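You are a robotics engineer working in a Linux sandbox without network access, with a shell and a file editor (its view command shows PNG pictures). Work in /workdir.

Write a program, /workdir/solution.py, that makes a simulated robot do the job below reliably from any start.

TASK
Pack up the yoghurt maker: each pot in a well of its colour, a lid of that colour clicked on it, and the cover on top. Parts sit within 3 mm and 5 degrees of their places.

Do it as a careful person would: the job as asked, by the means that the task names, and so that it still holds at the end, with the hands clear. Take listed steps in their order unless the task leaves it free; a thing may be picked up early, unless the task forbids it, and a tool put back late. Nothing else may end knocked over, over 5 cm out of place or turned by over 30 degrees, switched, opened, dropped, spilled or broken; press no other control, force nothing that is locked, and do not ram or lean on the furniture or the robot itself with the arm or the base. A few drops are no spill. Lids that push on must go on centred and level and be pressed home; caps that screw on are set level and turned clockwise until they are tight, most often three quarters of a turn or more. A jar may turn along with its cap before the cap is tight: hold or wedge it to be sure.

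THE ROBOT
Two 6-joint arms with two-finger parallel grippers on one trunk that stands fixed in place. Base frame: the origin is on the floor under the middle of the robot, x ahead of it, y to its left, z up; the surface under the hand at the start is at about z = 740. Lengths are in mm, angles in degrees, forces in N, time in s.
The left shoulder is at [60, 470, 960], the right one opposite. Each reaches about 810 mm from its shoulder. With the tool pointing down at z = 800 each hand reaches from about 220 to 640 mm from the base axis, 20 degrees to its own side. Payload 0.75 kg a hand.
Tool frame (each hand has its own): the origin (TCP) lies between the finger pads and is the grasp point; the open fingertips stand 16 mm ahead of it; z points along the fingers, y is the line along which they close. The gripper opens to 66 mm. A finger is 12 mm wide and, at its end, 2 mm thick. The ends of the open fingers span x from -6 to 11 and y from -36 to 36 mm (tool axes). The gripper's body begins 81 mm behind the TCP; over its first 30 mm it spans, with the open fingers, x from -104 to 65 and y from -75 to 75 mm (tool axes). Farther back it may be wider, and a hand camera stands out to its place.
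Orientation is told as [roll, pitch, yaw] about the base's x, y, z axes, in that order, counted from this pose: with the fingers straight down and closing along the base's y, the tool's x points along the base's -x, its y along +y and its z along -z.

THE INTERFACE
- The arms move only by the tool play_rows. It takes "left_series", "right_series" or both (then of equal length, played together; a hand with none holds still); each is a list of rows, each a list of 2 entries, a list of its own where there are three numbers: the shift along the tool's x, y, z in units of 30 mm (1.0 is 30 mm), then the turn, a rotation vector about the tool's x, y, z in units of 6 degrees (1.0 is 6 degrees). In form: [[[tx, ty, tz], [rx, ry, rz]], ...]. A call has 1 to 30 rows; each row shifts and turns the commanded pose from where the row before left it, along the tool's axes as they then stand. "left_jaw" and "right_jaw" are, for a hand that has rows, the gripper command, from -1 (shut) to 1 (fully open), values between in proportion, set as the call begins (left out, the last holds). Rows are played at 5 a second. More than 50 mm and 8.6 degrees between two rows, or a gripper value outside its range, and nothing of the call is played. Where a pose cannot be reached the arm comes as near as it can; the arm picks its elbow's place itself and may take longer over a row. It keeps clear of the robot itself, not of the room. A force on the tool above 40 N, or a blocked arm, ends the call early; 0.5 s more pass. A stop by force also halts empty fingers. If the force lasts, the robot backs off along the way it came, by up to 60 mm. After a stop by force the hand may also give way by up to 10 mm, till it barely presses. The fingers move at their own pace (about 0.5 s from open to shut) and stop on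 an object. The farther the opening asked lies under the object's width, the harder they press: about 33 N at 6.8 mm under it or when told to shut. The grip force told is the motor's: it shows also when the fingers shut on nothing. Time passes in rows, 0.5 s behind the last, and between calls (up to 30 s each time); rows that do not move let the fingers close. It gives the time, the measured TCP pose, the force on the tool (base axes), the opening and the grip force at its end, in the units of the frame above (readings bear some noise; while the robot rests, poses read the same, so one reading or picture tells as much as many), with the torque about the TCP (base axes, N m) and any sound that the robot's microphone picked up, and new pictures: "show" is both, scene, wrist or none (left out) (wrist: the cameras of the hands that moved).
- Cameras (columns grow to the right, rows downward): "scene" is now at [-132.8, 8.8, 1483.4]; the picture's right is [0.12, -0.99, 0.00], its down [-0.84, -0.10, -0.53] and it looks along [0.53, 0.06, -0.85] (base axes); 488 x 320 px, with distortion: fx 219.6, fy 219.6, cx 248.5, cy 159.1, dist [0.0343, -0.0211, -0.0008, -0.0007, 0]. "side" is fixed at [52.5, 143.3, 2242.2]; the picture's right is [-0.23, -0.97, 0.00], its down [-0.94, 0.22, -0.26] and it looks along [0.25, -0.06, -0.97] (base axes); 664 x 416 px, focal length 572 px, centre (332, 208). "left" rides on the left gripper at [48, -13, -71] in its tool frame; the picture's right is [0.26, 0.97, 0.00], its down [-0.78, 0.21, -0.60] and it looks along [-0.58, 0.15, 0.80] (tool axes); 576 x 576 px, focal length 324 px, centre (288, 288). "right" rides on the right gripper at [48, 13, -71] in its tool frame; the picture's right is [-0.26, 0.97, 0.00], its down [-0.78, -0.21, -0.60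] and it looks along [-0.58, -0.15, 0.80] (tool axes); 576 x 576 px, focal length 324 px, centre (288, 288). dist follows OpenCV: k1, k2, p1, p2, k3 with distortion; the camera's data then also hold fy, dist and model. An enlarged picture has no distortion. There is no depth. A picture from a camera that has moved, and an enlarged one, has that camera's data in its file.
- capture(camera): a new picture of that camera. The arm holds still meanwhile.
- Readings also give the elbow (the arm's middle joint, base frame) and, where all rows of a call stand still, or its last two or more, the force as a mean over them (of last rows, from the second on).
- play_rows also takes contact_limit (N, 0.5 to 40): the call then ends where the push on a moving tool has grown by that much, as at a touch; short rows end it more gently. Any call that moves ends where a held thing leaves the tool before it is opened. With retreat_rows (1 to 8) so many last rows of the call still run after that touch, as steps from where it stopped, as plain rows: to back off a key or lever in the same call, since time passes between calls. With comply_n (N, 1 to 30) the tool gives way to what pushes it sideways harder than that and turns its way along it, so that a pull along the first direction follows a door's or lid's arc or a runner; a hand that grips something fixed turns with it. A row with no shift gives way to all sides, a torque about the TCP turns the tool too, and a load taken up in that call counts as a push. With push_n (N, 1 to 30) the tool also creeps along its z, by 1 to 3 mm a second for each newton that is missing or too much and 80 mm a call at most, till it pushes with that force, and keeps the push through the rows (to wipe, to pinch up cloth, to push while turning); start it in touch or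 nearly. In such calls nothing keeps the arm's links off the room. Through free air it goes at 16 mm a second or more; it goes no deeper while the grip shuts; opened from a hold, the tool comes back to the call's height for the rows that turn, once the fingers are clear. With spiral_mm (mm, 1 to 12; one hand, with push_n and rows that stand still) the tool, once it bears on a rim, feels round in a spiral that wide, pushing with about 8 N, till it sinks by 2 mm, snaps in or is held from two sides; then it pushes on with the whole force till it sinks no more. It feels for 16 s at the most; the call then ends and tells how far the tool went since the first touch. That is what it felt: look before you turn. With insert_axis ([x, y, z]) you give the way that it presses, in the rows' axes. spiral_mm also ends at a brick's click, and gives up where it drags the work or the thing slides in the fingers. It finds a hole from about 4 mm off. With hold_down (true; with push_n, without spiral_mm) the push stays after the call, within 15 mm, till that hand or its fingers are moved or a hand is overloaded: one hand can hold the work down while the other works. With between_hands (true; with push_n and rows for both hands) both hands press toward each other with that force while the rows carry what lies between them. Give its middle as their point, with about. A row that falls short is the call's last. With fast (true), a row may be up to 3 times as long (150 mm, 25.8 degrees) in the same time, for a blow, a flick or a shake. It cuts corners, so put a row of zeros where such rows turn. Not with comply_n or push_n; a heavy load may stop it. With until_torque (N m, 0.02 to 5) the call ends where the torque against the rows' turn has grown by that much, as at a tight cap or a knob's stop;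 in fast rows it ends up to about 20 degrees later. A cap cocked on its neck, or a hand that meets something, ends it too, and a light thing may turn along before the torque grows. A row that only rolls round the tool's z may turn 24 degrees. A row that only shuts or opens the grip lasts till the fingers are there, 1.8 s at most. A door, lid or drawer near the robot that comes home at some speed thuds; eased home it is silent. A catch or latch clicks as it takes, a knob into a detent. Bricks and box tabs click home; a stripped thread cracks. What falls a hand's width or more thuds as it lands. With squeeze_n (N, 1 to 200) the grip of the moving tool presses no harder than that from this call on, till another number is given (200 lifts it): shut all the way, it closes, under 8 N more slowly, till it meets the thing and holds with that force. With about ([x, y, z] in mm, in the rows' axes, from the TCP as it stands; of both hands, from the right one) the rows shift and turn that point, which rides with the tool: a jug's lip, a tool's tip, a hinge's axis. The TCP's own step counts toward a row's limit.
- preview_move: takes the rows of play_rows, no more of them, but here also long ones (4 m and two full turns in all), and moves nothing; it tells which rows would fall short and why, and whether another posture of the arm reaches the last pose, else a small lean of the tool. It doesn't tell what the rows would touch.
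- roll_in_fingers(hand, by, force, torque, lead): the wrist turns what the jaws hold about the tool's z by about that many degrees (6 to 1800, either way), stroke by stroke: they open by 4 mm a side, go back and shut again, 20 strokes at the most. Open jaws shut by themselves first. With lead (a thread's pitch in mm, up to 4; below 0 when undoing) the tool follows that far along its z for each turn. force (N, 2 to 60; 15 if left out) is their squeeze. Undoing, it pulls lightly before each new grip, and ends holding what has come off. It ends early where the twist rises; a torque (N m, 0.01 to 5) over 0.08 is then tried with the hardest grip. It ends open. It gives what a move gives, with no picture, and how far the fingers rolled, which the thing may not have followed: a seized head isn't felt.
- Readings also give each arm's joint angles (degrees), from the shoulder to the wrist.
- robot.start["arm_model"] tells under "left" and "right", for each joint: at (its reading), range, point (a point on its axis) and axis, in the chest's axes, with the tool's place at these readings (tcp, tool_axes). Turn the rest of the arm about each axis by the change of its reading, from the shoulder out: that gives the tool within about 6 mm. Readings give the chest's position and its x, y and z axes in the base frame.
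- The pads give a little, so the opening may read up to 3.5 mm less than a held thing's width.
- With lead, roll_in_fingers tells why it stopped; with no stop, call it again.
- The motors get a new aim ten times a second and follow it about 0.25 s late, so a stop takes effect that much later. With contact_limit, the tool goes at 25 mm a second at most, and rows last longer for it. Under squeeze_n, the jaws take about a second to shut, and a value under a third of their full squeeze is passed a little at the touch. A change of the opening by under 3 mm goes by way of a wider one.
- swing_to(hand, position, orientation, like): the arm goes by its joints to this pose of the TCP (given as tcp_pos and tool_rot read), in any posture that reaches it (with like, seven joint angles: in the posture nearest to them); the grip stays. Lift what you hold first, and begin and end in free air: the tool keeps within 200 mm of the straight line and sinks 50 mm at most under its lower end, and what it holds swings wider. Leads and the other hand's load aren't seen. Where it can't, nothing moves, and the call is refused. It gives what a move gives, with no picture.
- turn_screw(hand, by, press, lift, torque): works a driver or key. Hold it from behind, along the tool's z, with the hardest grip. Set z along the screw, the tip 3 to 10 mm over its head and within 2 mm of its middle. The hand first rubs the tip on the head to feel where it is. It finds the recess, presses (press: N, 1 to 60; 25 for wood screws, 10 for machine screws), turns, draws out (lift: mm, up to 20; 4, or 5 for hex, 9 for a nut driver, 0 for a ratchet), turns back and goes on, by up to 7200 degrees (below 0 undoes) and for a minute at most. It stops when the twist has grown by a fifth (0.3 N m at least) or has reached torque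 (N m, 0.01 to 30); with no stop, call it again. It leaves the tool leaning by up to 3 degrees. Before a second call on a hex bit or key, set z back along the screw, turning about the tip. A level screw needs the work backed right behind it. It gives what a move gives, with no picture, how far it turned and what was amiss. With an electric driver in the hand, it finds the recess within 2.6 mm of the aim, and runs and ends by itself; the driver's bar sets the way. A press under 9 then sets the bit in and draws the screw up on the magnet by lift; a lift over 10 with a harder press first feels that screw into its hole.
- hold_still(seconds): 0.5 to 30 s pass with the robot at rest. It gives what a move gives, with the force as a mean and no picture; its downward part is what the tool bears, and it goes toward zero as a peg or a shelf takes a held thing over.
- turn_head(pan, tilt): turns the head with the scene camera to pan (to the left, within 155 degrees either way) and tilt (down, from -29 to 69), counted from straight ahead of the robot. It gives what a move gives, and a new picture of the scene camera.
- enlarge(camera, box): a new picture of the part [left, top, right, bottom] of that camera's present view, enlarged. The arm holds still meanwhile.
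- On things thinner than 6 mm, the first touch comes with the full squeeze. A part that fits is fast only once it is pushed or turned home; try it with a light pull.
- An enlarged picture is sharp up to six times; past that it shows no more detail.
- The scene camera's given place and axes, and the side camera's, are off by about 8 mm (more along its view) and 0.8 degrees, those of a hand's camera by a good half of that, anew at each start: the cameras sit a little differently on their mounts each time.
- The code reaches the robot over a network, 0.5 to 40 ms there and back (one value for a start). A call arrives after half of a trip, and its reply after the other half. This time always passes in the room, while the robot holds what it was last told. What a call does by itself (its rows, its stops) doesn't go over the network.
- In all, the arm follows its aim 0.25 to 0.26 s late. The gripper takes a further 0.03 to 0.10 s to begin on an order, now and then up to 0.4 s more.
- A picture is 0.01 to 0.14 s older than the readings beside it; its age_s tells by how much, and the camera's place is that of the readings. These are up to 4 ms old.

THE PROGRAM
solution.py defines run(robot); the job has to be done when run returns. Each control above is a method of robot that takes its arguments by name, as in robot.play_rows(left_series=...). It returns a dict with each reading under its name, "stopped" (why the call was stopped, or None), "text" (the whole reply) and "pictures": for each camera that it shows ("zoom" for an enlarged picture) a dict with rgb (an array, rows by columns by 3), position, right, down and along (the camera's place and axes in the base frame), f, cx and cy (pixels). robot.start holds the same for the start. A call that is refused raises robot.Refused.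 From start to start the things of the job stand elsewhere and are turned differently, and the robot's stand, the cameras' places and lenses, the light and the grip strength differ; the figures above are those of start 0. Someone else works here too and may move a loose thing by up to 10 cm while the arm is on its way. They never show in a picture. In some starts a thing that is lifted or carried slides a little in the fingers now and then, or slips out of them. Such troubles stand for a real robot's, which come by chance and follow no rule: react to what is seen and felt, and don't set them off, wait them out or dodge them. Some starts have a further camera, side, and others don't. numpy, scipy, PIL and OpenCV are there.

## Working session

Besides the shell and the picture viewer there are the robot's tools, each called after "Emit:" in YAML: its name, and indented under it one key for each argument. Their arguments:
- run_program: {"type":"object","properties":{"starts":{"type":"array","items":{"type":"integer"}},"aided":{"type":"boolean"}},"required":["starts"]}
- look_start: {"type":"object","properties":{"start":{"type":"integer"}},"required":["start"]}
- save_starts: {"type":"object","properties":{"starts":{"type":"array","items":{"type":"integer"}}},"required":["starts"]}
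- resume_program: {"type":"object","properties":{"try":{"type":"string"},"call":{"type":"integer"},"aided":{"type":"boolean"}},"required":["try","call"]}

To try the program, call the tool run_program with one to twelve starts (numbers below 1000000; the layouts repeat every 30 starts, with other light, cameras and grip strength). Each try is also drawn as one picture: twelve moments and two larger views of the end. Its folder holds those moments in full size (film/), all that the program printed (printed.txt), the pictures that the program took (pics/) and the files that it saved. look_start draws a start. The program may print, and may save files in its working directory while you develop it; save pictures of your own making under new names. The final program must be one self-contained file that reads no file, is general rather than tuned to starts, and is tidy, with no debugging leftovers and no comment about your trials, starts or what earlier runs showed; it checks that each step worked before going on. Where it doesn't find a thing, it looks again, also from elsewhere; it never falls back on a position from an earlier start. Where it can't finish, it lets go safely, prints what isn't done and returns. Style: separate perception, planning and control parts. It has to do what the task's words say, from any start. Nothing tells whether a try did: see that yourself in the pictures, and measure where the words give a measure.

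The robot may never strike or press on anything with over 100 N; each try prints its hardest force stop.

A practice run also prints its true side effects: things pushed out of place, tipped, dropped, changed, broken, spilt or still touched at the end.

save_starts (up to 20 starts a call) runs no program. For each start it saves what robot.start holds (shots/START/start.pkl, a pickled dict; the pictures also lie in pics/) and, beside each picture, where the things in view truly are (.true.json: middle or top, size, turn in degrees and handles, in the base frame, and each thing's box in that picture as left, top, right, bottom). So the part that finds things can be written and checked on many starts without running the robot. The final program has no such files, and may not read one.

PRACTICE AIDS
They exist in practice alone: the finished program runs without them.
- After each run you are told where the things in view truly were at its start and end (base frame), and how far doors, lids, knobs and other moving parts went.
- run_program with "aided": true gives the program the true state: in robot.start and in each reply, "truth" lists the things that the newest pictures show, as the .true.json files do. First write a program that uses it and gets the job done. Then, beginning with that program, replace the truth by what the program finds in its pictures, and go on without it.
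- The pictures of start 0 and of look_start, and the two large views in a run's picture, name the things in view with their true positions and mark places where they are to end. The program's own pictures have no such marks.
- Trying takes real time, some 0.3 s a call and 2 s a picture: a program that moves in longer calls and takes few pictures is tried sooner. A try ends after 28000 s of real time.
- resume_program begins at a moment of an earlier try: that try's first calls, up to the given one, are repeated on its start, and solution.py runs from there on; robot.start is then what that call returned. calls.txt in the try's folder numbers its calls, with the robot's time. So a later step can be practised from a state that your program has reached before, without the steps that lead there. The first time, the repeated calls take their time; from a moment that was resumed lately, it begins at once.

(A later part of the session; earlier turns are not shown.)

```bash
cd /workdir && sed -n 291,540p src/c_world.py
```

```text
        return bool(norm(pose[:3, 3] - self.view.eye) < NEAR)

    def plain(self, point):
        """Whether the line of sight is steep enough to tell how far off a point is."""
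        return unit(self.view.eye - point)[2] > 0.4

    def hider(self, thing, *without):
        others = [other for other in self.world.others(thing, *without) if not other.lost]
        return hider([*self.hand, *(solid for other in others for solid in other.opaque
                                    if (thing.kind, other.kind) != ("cover", "base"))])

    def standing(self, kind, colour, pixel, yaw=0):
        """A part that stands on the table where its colour shows at a pixel."""
        foot = self.view.at_height(pixel, TABLE_Z + BOARD_SIZE[2] / 2 + PATCH_Z[kind]) - PATCH_Z[kind] * UP
        return Thing(kind, colour, frame(rot(2, yaw), foot), 0)

    def overlaps(self, thing, other):
        """Whether the middle of either thing shows within the other's outline."""
        eye = self.view.eye
        return any(hider(a.opaque)(2 * b.middle[None] - eye, eye)[0] for a, b in ((thing, other), (other, thing)))

    def sight(self, thing, reach, *without):
        """Looks for a thing within reach of where it is thought to be; takes it as level unless it plainly is not."""
        view, kind, guess, hidden = self.view, thing.kind, thing.pose, self.hider(thing, *without)
        if reach:
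            top, was = top_of(kind, align(view, kind, thing.colour, guess, reach, hidden)), top_of(kind, guess)
            guess = shifted(guess, view.at_height(view.pixels(top), was[2]) - was)
        lean, turn = {"base": (0.1, 1), "cover": (3, 8)}.get(kind, (8, 1))
        whole = view.holds(view.pixels(top_of(kind, guess) + 25 * spokes(4))).all()
        rise = 5 if self.near(guess) and whole else 0.5
        if kind == "base" or (kind == "cover" and thing.packed):
            return fit(view, kind, thing.colour, levelled(kind, guess), [0.1, 0.1, turn, 10, 10, 0.5], 4, hidden)
        free = fit(view, kind, thing.colour, guess, [lean, lean, turn, 10, 10, rise], 4, hidden)
        slant = min(tilt_of(free.pose), 180 - tilt_of(free.pose))
        if free.support < 0.3 or slant > (45 if kind == "lid" else 15):
            return free
        level = fit(view, kind, thing.colour, levelled(kind, free.pose), [0.1, 0.1, turn, 5, 5, rise], 2 + slant / 10, hidden)
        leeway = 0.1 if kind == "cover" else 0.03
        return level if slant < 3 or level.support > free.support - leeway else free

    def mistaken(self, thing, sighting):
        """Whether a standing pot or lid explains a sighting better, as the ends of these parts look much alike."""
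        seen = Thing(thing.kind, thing.colour, sighting.pose, 0)
        rivals = {"lid": ["pot"], "pot": ["lid", "pot"] if seen.fallen else ["lid"]}.get(thing.kind, [])
        for kind in rivals * (not thing.packed):
            rival = self.standing(kind, thing.colour, self.view.pixels(seen.middle))
            second = self.sight(rival, 45, thing)
            rival.pose = second.pose
            needed = 0.65 if kind == "pot" else max(sighting.support + 0.12, 0.65)
            if (second.shown > 0.2 and second.support > needed and tilt_of(rival.pose) < 15
                    and self.overlaps(seen, rival) and self.world.rests(kind, rival.pose, thing)):
                return True
        return False

    def enter(self, thing, pose, doubt):
        self.world.place(thing, right_way_round(self.view, pose, self.hider(thing)) if thing.kind == "lid" else pose, doubt)

    def check(self, thing, wanted):
        """Confirms a thing where it is thought to be, or takes it as lost if it plainly is not there."""
        least_shown = 0.08 if thing.kind == "base" else 0.35
        for reach in [0] if thing.packed else [2 * (self.doubt(thing.pose) + thing.doubt) + 4, 25]:
            sighting = self.sight(thing, reach)
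            seen = (sighting.shown > least_shown and sighting.support > 0.5) or glimpsed(thing, sighting)
            exposed = sighting.shown > 2 * least_shown
            if seen or not (wanted or exposed):
                break
        suspect = thing.fallen or any(self.world.missing(kind, thing.colour) for kind in ("pot", "lid"))
        if suspect and self.mistaken(thing, sighting):
            thing.lose()
        elif seen:
            self.confirm(thing, sighting, wanted)
        elif exposed and sighting.support < 0.25 and not self.veiled(thing):
            if self.near(thing.pose):
                self.world.vacate(thing)
            thing.lose()

    def confirm(self, thing, sighting, wanted):
        self.confirmed.append(thing)
        doubt = self.doubt(thing.pose) / sighting.shown ** 0.5
        moved = norm(top_of(thing.kind, sighting.pose) - top_of(thing.kind, thing.pose))
        better = wanted or thing.lost or moved > 2 * (doubt + thing.doubt) + 2 or doubt < 1.5 * thing.doubt
        if better and not thing.clicked:
            self.enter(thing, sighting.pose, doubt)

    def follow_lids(self):
        """Where the base's rings cannot be made out, the lids on its pots tell how far the map is off."""
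        base = self.world.base
        sightings = [(lid, self.sight(lid, 12)) for lid in self.world.things if lid.clicked and not base.lost]
        shifts = [top_of("lid", sighting.pose) - top_of("lid", lid.pose) for lid, sighting in sightings
                  if sighting.shown > 0.4 and sighting.support > 0.6 and tilt_of(sighting.pose) < 5]
        LOG("    lids", np.round(shifts, 1).tolist())
        if shifts:
            self.world.place(base, shifted(base.pose, np.sum(shifts, axis=0) * [1, 1, 0] / (len(shifts) + 0.7)), base.doubt)

    def veiled(self, thing):
        """Whether a thing is seen through the cover."""
        covers = [other.solids[0] for other in self.world.others(thing) if other.kind == "cover"]
        return hider(covers)(top_of(thing.kind, thing.pose)[None], self.view.eye)[0]

    def patches(self, colour):
        """The middle pixels and areas of the patches of a colour that no known thing explains."""
        view, base = self.view, self.world.base
        bodies = [apply(pose, solid.edge_points()) for thing in self.world.things
                  if thing.colour == colour and not thing.lost for pose, solid in thing.opaque]
        bodies += [apply(base.pose, well + Cylinder(RING_RADIUS, DECK_Z, RING_Z).edge_points())
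                   for well, ring in zip(WELLS, WELL_COLOURS) if ring == colour]
        strange = np.ones(view.size[::-1], np.uint8)
        for body in bodies:
            points = apply(inverse(view.pose), body)
            if points[:, 2].min() > 0:
                cv2.fillConvexPoly(strange, cv2.convexHull(np.int32(np.clip(view.project(points), -9999, 9999))), 0)
        strange = cv2.erode(strange, np.ones((7, 7))) * (view.maps[colour] > 0.5)
        _, _, sizes, middles = cv2.connectedComponentsWithStats(strange)
        for pixel, size in zip(middles[1:], sizes[1:, cv2.CC_STAT_AREA]):
            place = view.at_height(pixel, TABLE_Z + 40)
            area = size * (apply(inverse(view.pose), place)[2] / view.focal) ** 2
            if 350 < area < 30000 and self.plain(place) and beyond(self.world.table, place) < MOVED_BY:
                yield pixel, area

    def identity(self, found):
        """Which thing a find may be: a lost one, a new one, or one that stood close by; or None."""
        alike = sorted((thing for thing in self.world.things if (thing.kind, thing.colour) == (found.kind, found.colour)),
                       key=lambda thing: norm(thing.middle - found.middle))
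        if self.world.missing(found.kind, found.colour):
            return next((thing for thing in alike if thing.lost), found)
        return next((thing for thing in alike if not (thing.held or thing.packed or thing in self.confirmed)
                     and norm(thing.middle - found.middle) < MOVED_BY), None)

    def accept(self, found, sighting):
        """Enters a find in the map if it is credible."""
        found.pose = sighting.pose
        thing = self.identity(found)
        kin = [other for other in self.world.others(thing) if other.colour == found.colour and not (other.lost or other.packed)]
        if not thing or any(self.overlaps(found, other) and norm(found.middle - other.middle) < 60 for other in kin):
            return False
        unexpected = found.kind == "cover" or not (thing.lost or thing is found)
        disproofs = self.world.disproofs(found)
        if (sighting.shown < 0.4 or sighting.support < min(0.6 + 0.12 * (unexpected + disproofs), 0.85)
                or (disproofs and not self.near(found.pose))
                or not self.world.rests(found.kind, found.pose) or self.mistaken(found, sighting)):
            return False
        self.enter(thing, found.pose, self.doubt(found.pose))
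        thing.packed = thing.kind == "pot" and any(self.world.sits(thing, well) and WELL_COLOURS[well] == thing.colour
                                                   for well in self.world.open_wells("pot"))
        self.confirmed.append(thing)
        return True

    def discover(self):
        """Explains strange patches by upright things that are missing or were moved there; tells whether it did."""
        view, candidates = self.view, []
        for colour in (RED, YELLOW, BLUE):
            for pixel, area in self.patches(colour):
                for kind in PATCH_Z if area < 3000 else ("pot", "lid"):
                    for yaw in range(0, 180, 20 if kind == "cover" else 180):
                        found = self.standing(kind, colour, pixel, yaw)
                        if self.identity(found):
                            candidates.append((self.sight(found, 40), found))
        count = len(self.confirmed)
        for sighting, found in sorted(candidates, key=lambda candidate: -candidate[0].merit):
            found.pose = sighting.pose
            if sighting.support > 0.4 and self.identity(found):
                if not self.near(found.pose):
                    foot, top = found.pose[:3, 3], top_of(found.kind, found.pose)
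                    rest = self.world.ground(foot) if tilt_of(found.pose) < 5 else TABLE_Z + 5
                    found.pose = shifted(found.pose, view.at_height(view.pixels(top), top[2] + rest - foot[2]) - top)
                self.accept(found, self.sight(found, 0))
        return len(self.confirmed) > count

    def seek_fallen(self, kind, colour):
        """Tries a missing part, from close by, in the base's open seats and in every attitude."""
        view, world = self.view, self.world
        found = Thing(kind, colour, np.eye(4), 0)
        hidden, rotations = self.hider(found), np.array(attitudes(kind))
        middle = SHAPES[kind].height - (HANDLE_SIZE[2] if kind == "cover" else SHAPES[kind].height) / 2
        seats = [shifted(world.seat(kind, well), 4 * UP) for well in world.open_wells(kind)]
        guesses = shortlist(view, kind, colour, filter(self.near, seats), 10, 2, hidden)
        for pixel, _ in sorted(self.patches(colour), key=lambda patch: -patch[1])[:3]:
            poses = np.vstack([frame(rotations, view.at_height(pixel, TABLE_Z + z) - middle * rotations[..., 2])
                               for z in range(10, 150, 18)])
            if self.near(poses[-1]):
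                guesses += shortlist(view, kind, colour, poses[world.rests(kind, poses)], 16, 6, hidden)
        spread = [12, 12, 8 if kind == "cover" else 1, 10, 10, 10]
        sightings = [fit(view, kind, colour, guess, spread, 5, hidden) for guess in guesses]
        if kind == "pot":
            sightings += [fit(view, kind, colour, sighting.pose @ overturned(kind), spread, 3, hidden)
                          for sighting in sightings if sighting.support > 0.5]
        for sighting in sorted(sightings, key=lambda sighting: -sighting.merit):
            end_on = abs(unit(inverse(sighting.pose)[:3, 3] - SHAPES[kind].height / 2 * UP)[2])
            if (tilt_of(sighting.pose) > 15 and (end_on < 0.3 or sighting.shown < 0.55)) or self.accept(found, sighting):
                break


# ======================================================================================
# Perception: calibration of the joints' offsets and the cameras' mounts
# ======================================================================================

BASE_SPREAD = np.array([0.03, 0.03, 3, 20, 20, 0.3])
JOINT_SPREAD = np.array([1.0, 0.7, 0.7, 1.5, 1.5, 3.0])
HAND_MOUNT_SPREAD = np.array([0.4, 0.4, 0.4, 4, 4, 6])
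SCENE_MOUNT_SPREAD = np.array([0.7, 0.7, 0.7, 7, 7, 12])
MODEL_NOISE = np.array([0.05, 0.05, 0.05, 0.2, 0.2, 0.2])


class Fix:
    """A sighting kept in the camera's own frame, so that it can be held against any calibration."""

    def __init__(self, view, sighting):
        self.pose = inverse(view.pose) @ sighting.pose
        spread = inverse(sighting.weight + 1e-6 * np.eye(6)) + np.diag(MODEL_NOISE ** 2)
        self.whiten = np.linalg.cholesky(inverse(spread)).T

    def misfit(self, camera, pose):
        return self.whiten @ pose_to_twist(inverse(camera @ self.pose) @ pose)


def solve(misfits, spread):
    """The most likely unknowns, given their spread about zero and the misfits that they leave."""
    return spread * least_squares(lambda x: np.r_[misfits(x * spread), x], np.zeros(len(spread)),
                                  loss="soft_l1", f_scale=3.0, ftol=1e-5).x


def calibrate_arms(fingers, shots, base):
    """Gives the base's pose, and each arm's joint offsets and camera mount.

    For each arm, fingers holds a fix of its fingers, and shots pairs of joint readings and a fix of the base.
    """

    def unpack(x):
        return base @ twist_to_pose(x[:6]), {arm: (own[:6], arm.told_mount @ twist_to_pose(own[6:]))
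                                             for arm, own in zip(shots, x[6:].reshape(-1, 12))}

    def misfits(x):
        true_base, arms = unpack(x)
        found = []
        for arm, (offsets, mount) in arms.items():
            found += [fingers[arm].misfit(mount, np.eye(4))] if arm in fingers else []
            found += [fix.misfit(arm.kinematics.forward(reading + offsets) @ mount, true_base) for reading, fix in shots[arm]]
        return np.concatenate(found)

    return unpack(solve(misfits, np.r_[BASE_SPREAD, np.tile(np.r_[JOINT_SPREAD, HAND_MOUNT_SPREAD], len(shots))]))


def calibrate_scene(camera, fix, base):
    """The correction of the scene camera's pose that puts its fix on the base's known pose."""
    return twist_to_pose(solve(lambda x: fix.misfit(camera @ twist_to_pose(x), base), SCENE_MOUNT_SPREAD))
```

```bash
cd /workdir && cat src/d_plan.py
```

```text
# ======================================================================================
# Planning
# ======================================================================================

REACH = 601.0  # of the wrist from the shoulder
LIMIT_MARGIN = np.array([7, -0.6, 5, 45, 5, 15])
SAFE_Z = 865.0  # the empty hand travels above this
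MOST_OVERHANG = 90.0
BODY_MARGIN = 8.0  # the shape of the gripper's body is known less well than that of its fingers
CLEAR_OF = {"pot": 40.0, "lid": 28.0, "cover": 32.0}  # the rise that takes the fingertips clear of a part
PITCHES = np.r_[-90, -75, -62, -55:-39:5, -30, -20, -10, 0, 7, 15:45:5, 45:68:2.5, 71, 75, 90]
TURNS = {"pot": np.arange(0, 360, 10), "lid": np.arange(0, 360, 10), "cover": np.array([0, 180])}
WIDTH = {"pot": 2 * POT_RADIUS, "lid": 2 * LID_RADIUS, "cover": HANDLE_SIZE[1]}
GRASP_GAP = {"pot": OPEN_GAP, "lid": OPEN_GAP, "cover": 36.0}
RELEASE_GAP = {"pot": 61.0, "lid": 63.0, "cover": 30.0}
IMPOSSIBLE, RELAY_COST, MISHAP_COST = 1e3, 5.0, 1.5

# The arm takes a thing with this grip (the tool's pose in the thing's frame) and sets it down: on a
# free spot if one is given, else in its seat at this well.
Move = namedtuple("Move", "cost arm thing grip spot well", defaults=[None] * 5)
NO_MOVE = Move(IMPOSSIBLE)


def cheapest(moves):
    return min([NO_MOVE, *moves], key=lambda move: move.cost)


def grips(arm, kind, pose):
    """Tool poses in the frame of a part at this pose, by pitch and by turn about the part's axis."""
    rotation = rot(1, -PITCHES) @ FINGERS_DOWN
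    tips = np.array(finger_section(0, 0)) * [1, 0, 1] - GRIP_POINT
    dip = -(rotation @ tips.T)[:, 2].min(1)
    height = {"pot": np.full(len(dip), 52.0), "lid": dip + 2.2, "cover": dip + COVER_SIZE[2] + 2.5}[kind]
    tools = frame(rotation, height[:, None] * UP - rotation @ GRIP_POINT)
    if kind != "cover":
        tools = np.vstack([tools, overturned(kind) @ tools])
    return turns(arm, kind, pose) @ tools[:, None]


def turns(arm, kind, pose):
    """The turns that leave a part's shape as it is; a round part's begin straight away from the shoulder."""
    away = (pose[:3, 3] - arm.kinematics.shoulder) * [1, 1, 0] if abs(pose[2, 2]) > 0.7 else UP
    return frame(rot(2, TURNS[kind] + (kind != "cover") * heading_of(away @ pose[:3, :3])))


def nearest_turn(kind, pose, like):
    """The pose turned about its axis, as far as the part's shape allows, to be most like another."""
    turn = heading_of((inverse(pose) @ like)[:3, 0])
    return pose @ frame(rot(2, 180 * np.round(turn / 180) if kind == "cover" else turn))


def regripped(thing, planned, grip):
    """The same grip on a thing whose pose has been measured anew."""
    return inverse(thing.pose) @ nearest_turn(thing.kind, thing.pose, planned) @ grip


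def withdrawn(tools, distance):
    """Tool poses moved up, square to the fingers' closing line, so that these slide off what is between them."""
    closing = tools[..., :3, 1]
    return shifted(tools, distance * unit(UP - closing * closing[..., 2:]))


def lean_cost(lean, seating):
    """A part goes into the base best from a hand that stands upright."""
    scale, limit = (22, 41) if seating else (64, 76)
    return (lean / scale) ** 2 + IMPOSSIBLE * (lean > limit)


def least_lean(arm, points):
    """About how far the hand must lean out to reach these points of the table."""
    span = norm(points[..., :2] - arm.kinematics.shoulder[:2])
    return np.degrees(np.arcsin(np.clip((span - 582) / 208, 0, 1)))


def joint_strain(arm, tools):
    """How awkward each series of close tool poses is for the arm."""
    joints, wrist = arm.kinematics.inverse(tools) - arm.offsets, arm.kinematics.wrist(tools)
    low, high = arm.kinematics.limits.T
    possible = ((joints > low + LIMIT_MARGIN) & (joints < high - LIMIT_MARGIN)).all(-1)
    possible &= (abs(joints[..., 0]) < 110) & (joints[..., 4] > 5) & (norm(wrist) < REACH) & (norm(wrist[..., :2]) > 150)
    strain = ((joints[..., 3] / 60) ** 2 + (joints[..., 5] / 110) ** 2 + np.exp((norm(wrist) - 594) / 6)
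              + np.maximum(25 - joints[..., 4], 0) / 10 + np.maximum(joints[..., [1, 2]] - [66, 150], 0).sum(-1) / 2)
    smooth = np.ptp(joints[..., [3, 5]], axis=-2).max(-1) < 50
    return np.where(possible.all(-1) & smooth, strain.max(-1), IMPOSSIBLE)


def stations(tools):
    """The poses on the way down to each of these."""
    return np.stack([withdrawn(tools, distance) for distance in (0, 14, 35, 70)], axis=-3)


def posture_cost(arm, tools, seating):
    lean = np.degrees(np.arccos(np.clip(-tools[..., 2, 2], -1, 1)))
    return (joint_strain(arm, stations(tools)) + lean_cost(lean, seating)
            + IMPOSSIBLE * (abs(tools[..., 2, 1]) > 0.6))


def clearance(solids, points, ceiling):
    """How far the points are from the solids; those above the ceiling count as clear."""
    room, low = np.full(points.shape[:-1], 50.0), points[..., 2] < ceiling
    room[low] = distance_to(solids, points[low])
    return room


def within_reach(kinematics, tools):
    """The tool poses, drawn in toward the shoulder as far as the arm needs."""
    wrist = kinematics.wrist(tools)
    excess = np.maximum(norm(wrist[..., :2]) - np.sqrt(np.maximum(REACH ** 2 - wrist[..., 2] ** 2, 0)), 0)
    return shifted(tools, -excess[..., None] * unit(wrist * [1, 1, 0]))


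def swept(kinematics, start, end, anchor, places):
    """Tool poses that take a point of the tool along these places, the wrist turning evenly from start to end.

    Where the way makes the forearm steeper, the hand bows with it, so that the wrist never straightens and flips.
    """
    even = np.linspace(kinematics.inverse(start), kinematics.inverse(end), len(places))
    tools, outward = kinematics.forward(even), rot(2, kinematics.bearing(places))
    attitude = rot(2, -kinematics.bearing(apply(tools, anchor))) @ tools[:, :3, :3]
    steeper = (kinematics.inverse(frame(outward @ attitude, places - outward @ attitude @ anchor)) - even)[:, 1:3].sum(1)
    spare = np.maximum(even[:, 4] * np.cos(np.radians(even[:, 3])) - 14, 0)
    rotation = outward @ rot(1, np.maximum(steeper - spare, 0)) @ attitude
    return frame(rotation, places - rotation @ anchor)


def legs_by(kinematics, start, across, end):
    """The joint paths up from a pose, along a series of poses, and down to a pose."""
    across = within_reach(kinematics, across)
    up, down = (frame(pose[:3, :3], np.linspace(pose[:3, 3], top[:3, 3], 10))
                for pose, top in ((start, across[0]), (end, across[-1])))
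    joints = np.unwrap(kinematics.inverse(np.vstack([up, across, down[::-1]])), period=360, axis=0)
    return np.split(joints, [len(up), -len(down)])


def flight(arm, tool):
    """The way of the empty hand: up, straight across above everything, and down to the tool pose."""
    kinematics, wrist = arm.kinematics, -arm.kinematics.hand * UP
    across = swept(kinematics, arm.tool, tool, wrist, np.linspace(apply(arm.tool, wrist), apply(tool, wrist), 25))
    lift = np.maximum(SAFE_Z - apply(across, hand_points(arm.gap))[..., 2].min(1), 0)
    return legs_by(kinematics, arm.tool, shifted(across, lift[:, None] * UP), tool)


def parked(kinematics):
    """High above the shoulder, where the hand is out of the other's way and hides nothing."""
    return frame(rot(1, -25) @ FINGERS_DOWN, kinematics.shoulder + [300, 0, 215])


class Planner:
    """Chooses arms, grips, places and ways that keep the hand clear of what the map holds."""

    def __init__(self, world, arms):
        self.world, self.arms = world, arms
        self.mishaps = {arm: [] for arm in arms}  # the tool's poses when steps failed

    def wariness(self, arm, tools):
        """The cost of tool poses much like those in which a step has failed before."""
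        changes = (inverse(failed) @ tools for failed in self.mishaps[arm])
        return sum(MISHAP_COST * (norm(change[:, :3, 3]) < 70) * (norm(change[:, :3, :3] - np.eye(3)).max(1) < 0.25)
                   for change in changes)

    def edge_cost(self, points):
        """The cost of the hand's points sticking out over the table's edges, or over the robot's own stand."""
        overhang = self.world.overhang(points).max(-1)
        fouls = ((points[..., 0] < STAND_FRONT) & (points[..., 2] < STAND_TOP + 20)).any(-1)
        return (np.maximum(overhang - 20, 0) / 35) ** 2 + IMPOSSIBLE * ((overhang > MOST_OVERHANG) | fouls)

    def strain(self, arm, thing, pose, grip, gap, seating=False):
        """The cost of coming down to a thing at this pose with each grip, the fingers this far apart."""
        tools = pose @ grip
        cost = posture_cost(arm, tools, seating) + self.wariness(arm, tools)
        possible = cost < IMPOSSIBLE
        if possible.any():
            hand = hand_points(gap)
            points = apply(stations(tools[possible]), hand)
            near = [solid for solid in self.world.solids(thing) if distance_to([solid], pose[:3, 3]) < 230]
            room = clearance(near, points, SAFE_Z).min(1)
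            leeway = (room - BODY_MARGIN * (hand[:, 2] < -40)).min(1)
            floor = min(TABLE_Z, apply(pose, edge_points(thing.kind))[:, 2].min())
            height = (points[:, 0, :, 2] - floor - (hand[:, 2] < -20) * (BOARD_SIZE[2] + 5)).min(1)
            boards = clearance(self.world.boards, points[:, 0], TABLE_Z + BOARD_SIZE[2] - 2).min(1)
            cost[possible] += (IMPOSSIBLE * ((room.min(1) < 1.5) | (height < 0)) + self.edge_cost(points[:, 0])
                               + 6 * np.exp(-np.maximum(leeway, -6) / 4) + 5 * np.exp(-boards / 5))
        return cost

    def transfer(self, thing, start, goal, seating):
        """The best way for either arm to take a thing from start to goal."""
        options = []
        for arm in self.arms:
            taking, putting = (grips(arm, thing.kind, pose) for pose in (start, goal))
            least = posture_cost(arm, start @ taking, False).min(1) + posture_cost(arm, goal @ putting, seating).min(1)
            options += zip(least, [arm] * len(least), taking, putting)
        best = NO_MOVE
        for least, arm, taking, putting in sorted(options, key=lambda option: option[0]):
            if least >= best.cost:
                break
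            cost = (self.strain(arm, thing, start, taking, GRASP_GAP[thing.kind])
                    + self.strain(arm, thing, goal, putting, RELEASE_GAP[thing.kind], seating).min())
            best = cheapest([best, Move(cost.min(), arm, thing, taking[cost.argmin()])])
        return best

    def relay(self, thing, spot, goal, seating):
        """The move to a spot from which the thing can be taken on to a goal, at the cost of both."""
        onward = self.transfer(thing, spot, goal, seating).cost + RELAY_COST
        first = self.transfer(thing, thing.pose, spot, False) if onward < IMPOSSIBLE else NO_MOVE
        return first._replace(cost=first.cost + onward, spot=spot)

    def packing(self, thing, well):
        """The next move that brings a thing to its seat: straight there, by a relay, or turning it up by halves."""
        seat = self.world.seat(thing.kind, well)
        best = self.transfer(thing, thing.pose, seat, True)._replace(well=well)
        for tried, spot in enumerate(self.spots(thing, seat)):
            if best.cost < RELAY_COST + (2 if tried < 3 else 10):
                return best
            best = cheapest([best, self.relay(thing, spot, seat, True)])
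        if best.cost >= IMPOSSIBLE and thing.fallen and thing.kind != "cover":
            return self.turning(thing, seat)
        return best

    def turning(self, thing, seat):
        """The move that lays an overturned part on its side, or else takes it as it lies to a roomier spot."""
        kind, best, spots = thing.kind, NO_MOVE, list(self.spots(thing, seat))
        for tried, spot in enumerate(spots):
            if tried < 3 or best.cost >= IMPOSSIBLE:
                sides = (resting(kind, rot(2, yaw) @ rot(1, 90), spot[:3, 3]) for yaw in range(0, 360, 45))
                best = cheapest([best, *(self.relay(thing, side, spot, False) for side in sides)])
        if best.cost < IMPOSSIBLE:
            return best
        goals = (resting(kind, thing.pose[:3, :3], spot[:3, 3]) for spot in spots if norm(spot[:3, 3] - thing.middle) > 80)
        return cheapest(self.transfer(thing, thing.pose, goal, False)._replace(spot=goal) for goal in goals)

    def spots(self, thing, seat):
        """Free, flat places between a thing and its seat, well in from the table's edges; the best first."""
        world, radius = self.world, norm(edge_points(thing.kind)[:, :2]).max()
        places = grid(np.arange(260, world.base.pose[0, 3] + 101, 10), np.arange(*WORK_AREA[:, 1], 10), [TABLE_Z])
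        places = places[beyond(world.table, places) < 20 - radius]
        ground = world.ground(places[:, None] + spokes(12) * 42)
        places[:, 2] = ground[:, 0]
        room = distance_to(world.solids(thing), places + 5 * UP) - radius
        cost = (4 * np.exp(-np.maximum(room, 0) / 20) + 4 * np.exp(beyond(world.table, places) / 50)
                + IMPOSSIBLE * ((np.ptp(ground, axis=1) > 0) | (room < 18)))
        for end, seating in ((thing.middle, False), (seat[:3, 3], True)):
            leans = np.array([np.maximum(least_lean(arm, places), least_lean(arm, end)) for arm in self.arms])
            cost += norm(places - end) / 500 + lean_cost(np.minimum(leans, 75), seating).min(0) * (1.0 if seating else 2.0)
        for _ in range(12):
            if len(cost) and cost.min() < IMPOSSIBLE:
                place = places[cost.argmin()]
                cost = cost + IMPOSSIBLE * (norm(places - place) < 45)
                yield frame(rot(2, heading_of(thing.pose[:3, 0])), place)

    def next_move(self):
        """Deals first with what lies astray on the base, then fills the wells that are hardest to reach."""
        world, kind = self.world, self.world.stage()
        loose = [thing for thing in world.things if thing.kind == kind and not (thing.packed or thing.lost)]
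        wells = sorted(world.open_wells(kind), key=lambda well: -min(
            norm(world.seat(kind, well)[:3, 3] - arm.kinematics.shoulder) for arm in self.arms))
        strays = [thing for thing in loose if world.on_base(thing)]
        for things in (strays, loose):
            for well in wells:
                room = apply(world.seat(kind, well), edge_points(kind))
                move = cheapest(self.packing(thing, well) for thing in things
                                if (well is None or thing.colour == WELL_COLOURS[well])
                                and all(distance_to(other.solids, room).min() > 0 for other in strays if other is not thing))
                if move.cost < IMPOSSIBLE:
                    return move
        return NO_MOVE

    def setting_down(self, arm, goal):
        """The goal, turned about its axis as best suits the grip that the arm has; None if no turn does."""
        turned = turns(arm, arm.load.kind, goal)
        cost = self.strain(arm, arm.load, goal, turned @ arm.grip, RELEASE_GAP[arm.load.kind])
        return goal @ turned[cost.argmin()] if cost.min() < IMPOSSIBLE else None

    def lookout(self, arm, tool):
        """A pose back from this one, with much the same turn, from which the camera sees between the fingers."""
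        leans, backs = grid(np.arange(-45, 46, 7.5), [0, 65, 110, 170]).T
        shares = np.array([0, 0.3, 0.6, 1])[:, None]
        tools = tool @ frame(rot(1, shares * leans)) @ frame(position=-(shares * backs)[..., None] * UP)
        points = apply(tools, hand_points(OPEN_GAP))
        room = np.minimum(clearance(self.world.solids(), points, SAFE_Z), points[..., 2] - TABLE_Z).min(-1)
        cost = (joint_strain(arm, np.swapaxes(tools, 0, 1)) + self.edge_cost(points[-1])
                + (leans / 20) ** 2 + abs(backs - 65) / 20 + 3 * (1 + tools[-1, :, 2, 2])
                + IMPOSSIBLE * (room.min(0) < np.minimum(room[0], 8) - 1))
        return tools[-1, cost.argmin()] if cost.min() < IMPOSSIBLE else tool

    def viewpoint(self, arm, target, distance, pitch, turn):
        """A tool pose from which the hand's camera sees the target, leaning out or standing back as need be."""
        for extra in range(0, 70, 10):
            rotation = rot(2, arm.kinematics.bearing(target)) @ rot(1, -pitch - extra) @ FINGERS_DOWN @ rot(2, turn)
            sights = np.arange(distance, distance + 300, 20)[:, None] * unit(np.array([0, -0.15, 1]))
            tools = frame(rotation, target - apply(arm.mount, sights) @ rotation.T)
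            points = apply(tools, hand_points(OPEN_GAP))
            good = ((joint_strain(arm, tools[:, None]) < IMPOSSIBLE) & (points[..., 2].min(1) > SAFE_Z)
                    & (self.world.overhang(points).max(1) < MOST_OVERHANG - 30))
            if good.any():
                return tools[good][0]
        return None

    def lane(self, arm, start, end, radius):
        """The way across the table for a load's middle: round things rather than over them, away from the edges."""
        world = self.world
        nodes = np.vstack([start[:2], end[:2], grid(*(np.arange(low, high, 12) for low, high in WORK_AREA.T))])
        span, outside = norm(nodes - arm.kinematics.shoulder[:2]), beyond(world.table, nodes)
        cost = (1 + (world.relief(nodes, radius + 18, arm.load) - TABLE_Z) / 12 + 8 * np.exp(np.minimum(outside, 60) / 30)
                + 50 * ((span > max(*span[:2], 560) + 5) | (span < min(*span[:2], 330) - 5)))
        a, b = KDTree(nodes).query_pairs(28, output_type="ndarray").T
        graph = csr_matrix(((norm(nodes[a] - nodes[b]) + 0.1) * (cost[a] + cost[b]), (a, b)), (len(nodes),) * 2)
        onward, way = dijkstra(graph, directed=False, indices=1, return_predecessors=True)[1], [0]
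        while way[-1] != 1:
            way.append(onward[way[-1]])
        run = np.r_[0, np.cumsum(norm(np.diff(nodes[way], axis=0)) + 1e-3)]
        places = resampled(nodes[way], run, np.linspace(0, run[-1], 16 + int(run[-1] / 8)))
        chord = np.linspace(start, end, len(places))
        bulge = np.pad(places - chord[:, :2], ((10, 10), (0, 0)), "reflect", reflect_type="odd")
        return chord + np.insert(gaussian_filter1d(bulge, 2.0, axis=0)[10:-10], 2, 0, axis=1)

    def carriage(self, arm, tool):
        """The way of a loaded hand to a tool pose, no higher than the things below call for."""
        kind, load = arm.load.kind, inverse(arm.grip)
        body, anchor = apply(load, edge_points(kind)), apply(load, SHAPES[kind].height / 2 * UP)
        places = self.lane(arm, apply(arm.tool, anchor), apply(tool, anchor), norm(edge_points(kind)[:, :2]).max())
        across = within_reach(arm.kinematics, swept(arm.kinematics, arm.tool, tool, anchor, places))
        places = apply(across, anchor)
        points = apply(across, np.vstack([body, hand_points(arm.gap)]))
        relief = self.world.relief(points, 9, arm.load)
        needed = places[:, 2] + (relief + np.where(relief > TABLE_Z + 30, 24, 16) - points[..., 2]).max(1)
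        needed[[0, -1]] = np.maximum(needed, places[:, 2])[[0, -1]]
        run = np.r_[0, np.cumsum(norm(np.diff(places[:, :2], axis=0)) + 1)]
        heights = (needed - 1.2 * abs(run[:, None] - run)).max(1)
        return legs_by(arm.kinematics, arm.tool, shifted(across, (heights - places[:, 2])[:, None] * UP), tool)
```

```bash
cd /workdir && cat src/e_control.py src/f_watch.py
```

```text
# ======================================================================================
# Control
# ======================================================================================

STIFFNESS = np.array([43.0, 265, 227, 78, 37, 10.4])  # N m per radian
LEAST_STEP = 0.02  # degrees
BLOCKING_FORCE, MOST_MISS = 12.0, 16.0  # more than the joints' friction can account for
# What a fine move may miss by, as a twist in the base's axes.
LEEWAY, COVER_LEEWAY = np.array([1.2, 1.2, 2.5, 0.4, 0.4, 1.5]), np.array([0.4, 0.4, 0.2, 0.4, 0.4, 1])
ROW_SHIFT, ROW_TURN, MOST_ROWS = 30.0, 6.0, 30
FAST, CARRYING, SLOW, CREEPING = 36.0, 26.0, 12.0, 3.0  # mm per row


class Setback(Exception):
    """A step did not work; the job takes stock and tries again."""


def lead(kinematics, joints, way):
    """How far each joint's command must lead it against sag and friction, rising (way 1) or falling (-1)."""
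    span = norm(kinematics.forward(joints)[:2, 3] - kinematics.shoulder[:2])
    sag = np.array([0, 0.16 - span / 390, -0.55, 0, 0, 0])
    return sag + way * np.array([0.28, 0.1 + span / 1000, 0.38, 0.05, 0.03, 0.22])


def paced(kinematics, path, speed):
    """Samples a joint path row by row, easing in and out."""
    poses = kinematics.forward(path)
    angles = Rotation.from_matrix(np.swapaxes(poses[:-1, :3, :3], 1, 2) @ poses[1:, :3, :3]).magnitude()
    effort = np.max([norm(np.diff(poses[:, :3, 3], axis=0)) / speed, np.degrees(angles) / 6.5,
                     abs(np.diff(path, axis=0)).max(1) / 9], axis=0)
    done = np.r_[0, np.cumsum(effort + 1e-6)]
    count = int(np.ceil(done[-1] + 1.6)) if done[-1] > 0.5 else 1
    pace = np.minimum(1, 0.4 * (1 + np.minimum(np.arange(count), np.arange(count)[::-1])))
    return resampled(path, done, np.cumsum(pace) / pace.sum() * done[-1])


class Arm:
    """One arm: its calibration, its latest readings, and moves that make up for its soft joints."""

    def __init__(self, robot, side):
        self.robot, self.side = robot, side
        self.kinematics = Kinematics(robot.start, side)
        self.heard_snap = False
        self._read(robot.start)
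        self.way = np.zeros(6)
        self.command = self.reading + lead(self.kinematics, self.reading, self.way)
        self.offsets = np.zeros(6)
        picture = robot.start["pictures"][side]
        self.first_view = View(picture, told_pose(picture))
        self.mount = self.told_mount = inverse(self.tool) @ self.first_view.pose
        self.load, self.grip, self.load_seen = None, None, False

    def _read(self, reply):
        turn = Rotation.from_euler("xyz", reply[self.side + "_tool_rot"], degrees=True).as_matrix()
        self.reading = self.kinematics.inverse(frame(turn @ FINGERS_DOWN, reply[self.side + "_tcp_pos"]))
        self.reply, self.gap = reply, reply[self.side + "_finger_gap"]
        self.heard_snap |= "snap" in reply["text"]

    @property
    def joints(self):
        return self.reading + self.offsets

    @property
    def tool(self):
        return self.kinematics.forward(self.joints)

    @property
    def solids(self):
        """What the hand itself puts in its camera's way."""
        return [(self.tool, box) for box in finger_boxes(self.gap)]

    @property
    def point(self):
        """The point of the tool frame that counts in fine moves: the load's foot, or the fingertips."""
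        return inverse(self.grip)[:3, 3] if self.load else GRIP_POINT

    @property
    def leeway(self):
        return COVER_LEEWAY if self.load and self.load.kind == "cover" else LEEWAY

    def holds(self, thing):
        """Whether the fingers have closed across a thing's full width, or round a pot's neck."""
        return -(9 if thing.kind == "pot" else 3.8) < self.gap - WIDTH[thing.kind] < 2.5

    def miss(self, tool):
        return apply(self.tool, self.point) - apply(tool, self.point)

    def view(self):
        self.play([self.command], show="wrist")
        return View(self.reply["pictures"][self.side], self.tool @ self.mount)

    def enlarged_view(self, box):
        picture = self.robot.enlarge(camera=self.side, box=[int(edge) for edge in box])["pictures"]["zoom"]
        return View(picture, self.tool @ self.mount)

    def play(self, commands, **options):
        """Sends joint commands as rows of tool motion."""
        for first in range(0, len(commands), MOST_ROWS):
            batch = commands[first:first + MOST_ROWS]
            poses = self.kinematics.forward([self.command, *batch])
            steps = [pose_to_twist(step) for step in inverse(poses[:-1]) @ poses[1:]]
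            rows = [[(step[3:] / ROW_SHIFT).tolist(), (step[:3] / ROW_TURN).tolist()] for step in steps]
            try:
                self._read(self.robot.play_rows(**{self.side + "_series": rows}, **options))
            except self.robot.Refused as refusal:
                raise Setback(f"the {self.side} arm refused a move: {refusal}") from refusal
            self.command = np.array(batch[-1])
            if self.reply["stopped"]:
                self.command, self.way = self.reading.copy(), np.zeros(6)
                raise Setback(f"the {self.side} arm was stopped: {self.reply['stopped']}")
            if "out of reach" in self.reply["text"]:
                self.command = self.reading + lead(self.kinematics, self.reading, self.way)
                raise Setback(f"the {self.side} arm fell short of a pose")

    def follow(self, legs, speed):
        """Leads the joints along the legs of a path; gives which of them were moved."""
        at, command, commands = self.reading, self.command, []
        legs = [leg for leg in legs if np.ptp(leg, axis=0).max() > 0.1] or legs[-1:]
        goals = np.vstack([paced(self.kinematics, leg, speed) for leg in legs]) - self.offsets
        for goal in np.clip(goals, *self.kinematics.limits.T):
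            moves = abs(goal - at) > LEAST_STEP
            self.way = np.where(moves, np.sign(goal - at), self.way)
            at = np.where(moves, goal, at)
            command = np.where(moves, goal + lead(self.kinematics, goal, self.way), command)
            commands.append(command)
        moved = command != self.command
        lead_in = np.linspace(self.command, commands[0], 1 + int(abs(commands[0] - self.command).max() / 3), endpoint=False)
        self.play([*lead_in[1:], *commands, command])
        return moved

    def learn(self, gain):
        """In free air, where the joints came to rest tells what the robot's command truly is."""
        self.command = self.command + gain * (self.reading + lead(self.kinematics, self.reading, self.way) - self.command)

    def travel(self, legs):
        self.learn(self.follow(legs, CARRYING if self.load else FAST))

    def slopes(self, joints):
        """The twist of the hand's point, in the base's axes, for a degree of each joint."""
        tool, nearby = self.kinematics.forward(joints), self.kinematics.forward(joints + 0.01 * np.eye(6))
        return 100 * np.c_[Rotation.from_matrix(nearby[:, :3, :3] @ tool[:3, :3].T).as_rotvec(degrees=True),
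                           apply(nearby, self.point) - apply(tool, self.point)]

    def bend_for(self, force):
        """How far the commands must lead the joints for the hand's point to press down with this force."""
        return np.degrees(np.degrees(-force * self.slopes(self.joints)[:, 5] / 1000) / STIFFNESS)

    def easiest(self, tool):
        """Joints near enough to a pose that leave the sticky ones alone, or at least do not turn them back."""
        goal = self.kinematics.inverse(tool)
        slopes = self.slopes(goal) / self.leeway
        for sticky, onward in (([0, 1, 2], 1e-3), ([0, 1, 2], np.inf), ([1, 2], np.inf), ([1], np.inf)):
            bounds = np.full((2, 6), np.inf) * [[-1], [1]]
            bounds[:, sticky] = [sign * np.where(self.way[sticky] == sign, onward, 1e-3) for sign in (-1, 1)]
            best = lsq_linear(slopes.T, (goal - self.joints) @ slopes, bounds, method="bvls")
            if norm(best.fun) < 1:
                return self.joints + best.x
        return goal

    def glide(self, tool, speed=SLOW, free=True):
        """Goes to a pose close by; gives how far the hand stayed from it."""
        goal = self.easiest(tool)
        if abs(goal - self.joints).max() > 75:
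            raise Setback(f"the {self.side} wrist would have to swing round")
        moved = self.follow([np.linspace(self.joints, goal, 8)], speed)
        if free and self.reply[self.side + "_wrist_force"][2] > BLOCKING_FORCE:
            raise Setback(f"the {self.side} hand has come down on something")
        if free and norm(self.miss(tool)) < MOST_MISS:
            self.learn(0.6 * moved)
        return self.miss(tool)

    def settle(self, tool, slack=2.0):
        """Corrects till the hand is within so many leeways of a pose."""
        for attempt in range(8):
            turn = Rotation.from_matrix(self.tool[:3, :3] @ tool[:3, :3].T).as_rotvec(degrees=True)
            if norm(np.r_[turn, self.miss(tool)] / self.leeway) < slack * (1 + attempt / 6):
                return
            if norm(self.glide(tool)) > MOST_MISS:
                break
        if norm(self.miss(tool) * [1, 1, 0.6]) > 4:
            raise Setback(f"the {self.side} hand is held up")

    def press(self, force):
        """Bears down with a force, and lets off again."""
        rest, bend = self.command, self.bend_for(force)
        steps = 2 + int(force / 4)
        self.play([rest + bend * min(step / steps, 1) for step in range(1, steps + 3)])
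        self.play([rest + bend / 2, rest])

    def unflip(self):
        """Brings a wrist that has flipped over back to its usual posture, well above the table."""
        if self.reply[self.side + "_joint angles"][5] < 0:
            goal = parked(self.kinematics)
            self._read(self.robot.swing_to(
                hand=self.side, position=goal[:3, 3].tolist(), like=np.insert(self.kinematics.inverse(goal), 2, 0).tolist(),
                orientation=Rotation.from_matrix(goal[:3, :3] @ FINGERS_DOWN).as_euler("xyz", degrees=True).tolist()))
            self.command, self.way = self.kinematics.inverse(goal), np.zeros(6)

    def set_jaw(self, gap):
        self.play([self.command] * 4, **{self.side + "_jaw": float(np.clip(2 * gap / OPEN_GAP - 1, -1, 1))})


# ======================================================================================
# Control: the looks that keep the map and the calibration right
# ======================================================================================

HAND_DOUBT, SCENE_DOUBT = 0.004, 0.005  # mm per mm of distance
HEAD_POSES = ((0, 50), (8, 55), (-8, 45))
# Views of the hand's camera: its distance, the hand's pitch and the hand's turn.
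CALIBRATION_VIEWS = ((330, 0, 0), (260, -10, 65), (380, 25, 10), (250, -25, 0), (260, -10, -65), (230, 5, 0))
CLOSE_VIEWS = ((250, -20, 0), (250, -10, 60), (250, -10, -60))


class Watcher:
    """Takes the cameras to where they are needed and feeds their pictures to the map."""

    def __init__(self, robot, world, planner, arms):
        self.robot, self.world, self.planner, self.arms = robot, world, planner, arms
        self.scene_mount = None

    def park(self, but=None):
        for arm in self.arms:
            if arm is not but and norm(arm.tool[:3, 3] - parked(arm.kinematics)[:3, 3]) > 60:
                arm.travel(flight(arm, parked(arm.kinematics)))

    def nearest_first(self, point):
        return sorted(self.arms, key=lambda arm: norm(arm.kinematics.shoulder - point))

    def scene_pictures(self, pan, tilt):
        """Enlarged pictures that together cover the work area."""
        self.park()
        whole = self.robot.turn_head(pan=pan, tilt=tilt)["pictures"]["scene"]
        lens = Lens(whole, told_pose(whole))
        pixels = np.clip(lens.pixels(grid(*WORK_AREA.T, [TABLE_Z, TABLE_Z + 90])), 0, lens.size)
        tile = np.round(lens.size / 2.9)
        low = np.minimum(pixels.min(0), lens.size - tile)
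        high = np.maximum(pixels.max(0) - tile, low)
        counts = np.ceil((high - low) / (tile - 8)).astype(int) + 1
        boxes = (np.r_[corner, corner + tile].astype(int) for corner in grid(*map(np.linspace, low, high, counts)))
        return [self.robot.enlarge(camera="scene", box=box.tolist())["pictures"]["zoom"] for box in boxes]

    def begin(self):
        """Finds the base, calibrates the arms and cameras on it, and maps the table."""
        world = self.world
        for head in HEAD_POSES:
            pictures = self.scene_pictures(*head)
            told = told_pose(pictures[0])
            sighting = find_base(overhead(pictures, told))
            if sighting.support > 0.4:
                break
        else:
            raise Setback("the base is nowhere to be seen")
        world.base = Thing("base", None, shifted(sighting.pose, (TABLE_Z - sighting.pose[2, 3]) * UP), 1.5)
        self.calibrate()
        self.scene_mount = calibrate_scene(told, Fix(Lens(pictures[0], told), sighting), world.base.pose)
        view = overhead(pictures, told @ self.scene_mount)
        world.boards = find_boards(view)
        Mapper(world, view, SCENE_DOUBT).update()
        world.mark_out_table()

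    def calibrate(self):
        """Shows the base to both hands' cameras from several sides, and solves for what their readings lack."""
        base, first_guess = self.world.base, self.world.base.pose
        fingers, shots = {}, {}
        for arm in self.nearest_first(base.middle):
            self.park(but=arm)
            views, shots[arm] = [arm.first_view], []
            for distance, pitch, turn in CALIBRATION_VIEWS:
                tool = self.planner.viewpoint(arm, top_of("base", base.pose), distance, pitch, turn)
                if tool is None:
                    continue
                arm.travel(flight(arm, tool))
                views.append(arm.view())
                sighting = find_fingers(views, arm.tool)
                if sighting.merit > 0.75:
                    fingers[arm] = Fix(views[-1], sighting)
                view, sighting = self.sight_base(arm, views[-1])
                if sighting.support > 0.6 and sighting.shown > 0.3:
                    shots[arm].append((arm.reading, Fix(view, sighting)))
                    base.pose, solved = calibrate_arms(fingers, shots, first_guess)
                    for each, (offsets, mount) in solved.items():
                        each.offsets, each.mount = offsets, mount
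            LOG(arm.side, "cal", len(shots[arm]), *(a.offsets for a in self.arms), base.pose[:3, 3])
            if len(shots[arm]) < 3 or arm not in fingers:
                raise Setback(f"the {arm.side} camera does not see the base and its fingers well")

    def sight_base(self, arm, view):
        """Fits the empty base freely, in an enlarged picture if it shows small."""
        hidden, spread = hider(arm.solids), [4, 4, 4, 20, 20, 20]
        sighting = fit(view, "base", None, align(view, "base", None, self.world.base.pose, 50, hidden), spread, 10, hidden)
        pixels = view.pixels(apply(sighting.pose, edge_points("base")))
        side = np.ptp(pixels, axis=0).max()
        if side < 300 and sighting.support > 0.4:
            corner = np.clip(pixels.mean(0) - side / 2, 0, view.size - side)
            view = arm.enlarged_view(np.r_[corner, corner + side])
            sighting = fit(view, "base", None, sighting.pose, spread, 3, hidden)
        return view, sighting

    def look(self, arm, *wanted):
        """Updates the map, and the grip on what the hand holds, from the hand's camera; gives the things seen."""
        view, load = arm.view(), arm.load
        if load:
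            sighting = sight_load(view, load, arm.tool, arm.grip)
            arm.load_seen = arm.holds(load) and sighting.merit > 0.28
            LOG("  in hand", pose_to_twist(arm.grip @ inverse(arm.tool) @ sighting.pose), sighting[2:], arm.gap)
            if arm.load_seen:
                arm.grip = inverse(sighting.pose) @ arm.tool
            load.pose = arm.tool @ inverse(arm.grip)
        _all = self.world.others(); _was = [t.pose for t in _all]; _t0 = _time.process_time()  # LOG
        seen = Mapper(self.world, view, HAND_DOUBT, arm.solids).update(*wanted)
        LOG("  look %.1fs" % (_time.process_time() - _t0), len(seen), *["LOST " + str(t) for t in _all if t.lost], *["UNSEEN " + str(t) for t in wanted if t not in seen], *[f"{t} {(top_of(t.kind, t.pose) - top_of(t.kind, b)).round(1)}" + " tilt %.0f" % tilt_of(t.pose) * (tilt_of(t.pose) > 3) for t, b in zip(_all, _was) if t in seen and (t in wanted or norm(t.pose[:3, 3] - b[:3, 3]) > 10)])
        return seen

    def look_at(self, point, distance, pitch, turn, *wanted):
        """Looks at a point with the nearest hand that can."""
        for arm in self.nearest_first(point):
            tool = self.planner.viewpoint(arm, point, distance, pitch, turn)
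            if tool is not None:
                self.park(but=arm)
                arm.travel(flight(arm, tool))
                return self.look(arm, *wanted)
        return []

    def survey(self):
        """Updates the map from the scene camera; gives the places where a missing thing's colour shows."""
        world, pictures = self.world, self.scene_pictures(*HEAD_POSES[0])
        view = overhead(pictures, told_pose(pictures[0]) @ self.scene_mount)
        if world.base.lost:
            sighting = find_base(view)
            if sighting.support > 0.3:
                world.place(world.base, sighting.pose, 8)
        mapper = Mapper(world, view, SCENE_DOUBT)
        mapper.update()
        LOG("  survey", [str(t) for t in world.things if t.lost], world.lacking)
        patches = [patch for colour in {colour for kind, colour in STOCK if world.missing(kind, colour)}
                   for patch in mapper.patches(colour)]
        return [view.at_height(pixel, TABLE_Z + 30) for pixel, _ in sorted(patches, key=lambda patch: -patch[1])[:3]]

    def search(self):
        """Seeks what is missing: where it was, where the scene camera hints, and then place by place."""
        world = self.world
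        for place in [thing.middle for thing in world.others() if thing.lost]:
            self.search_at(place, CLOSE_VIEWS[:2])
        if world.lacking:
            for place in self.survey():
                self.search_at(place, CLOSE_VIEWS)
        self.search_at(world.base.middle, CLOSE_VIEWS)
        for place in world.base.middle + grid([-110, 150], np.arange(-3, 4) * 200, [0]):
            if beyond(world.table, place) < 50:
                self.search_at(place, CLOSE_VIEWS[:1])

    def search_at(self, place, views):
        for view in views:
            if self.world.lacking:
                self.look_at(place, *view)

    def inspect(self, *things):
        """Looks at things in the base, from several sides if need be; tells whether it saw them all."""
        unseen = set(things)
        for view in CLOSE_VIEWS:
            if not all(thing.lost for thing in unseen):
                unseen -= set(self.look_at(np.mean([thing.middle for thing in unseen], axis=0), *view, *unseen))
        return not unseen
```

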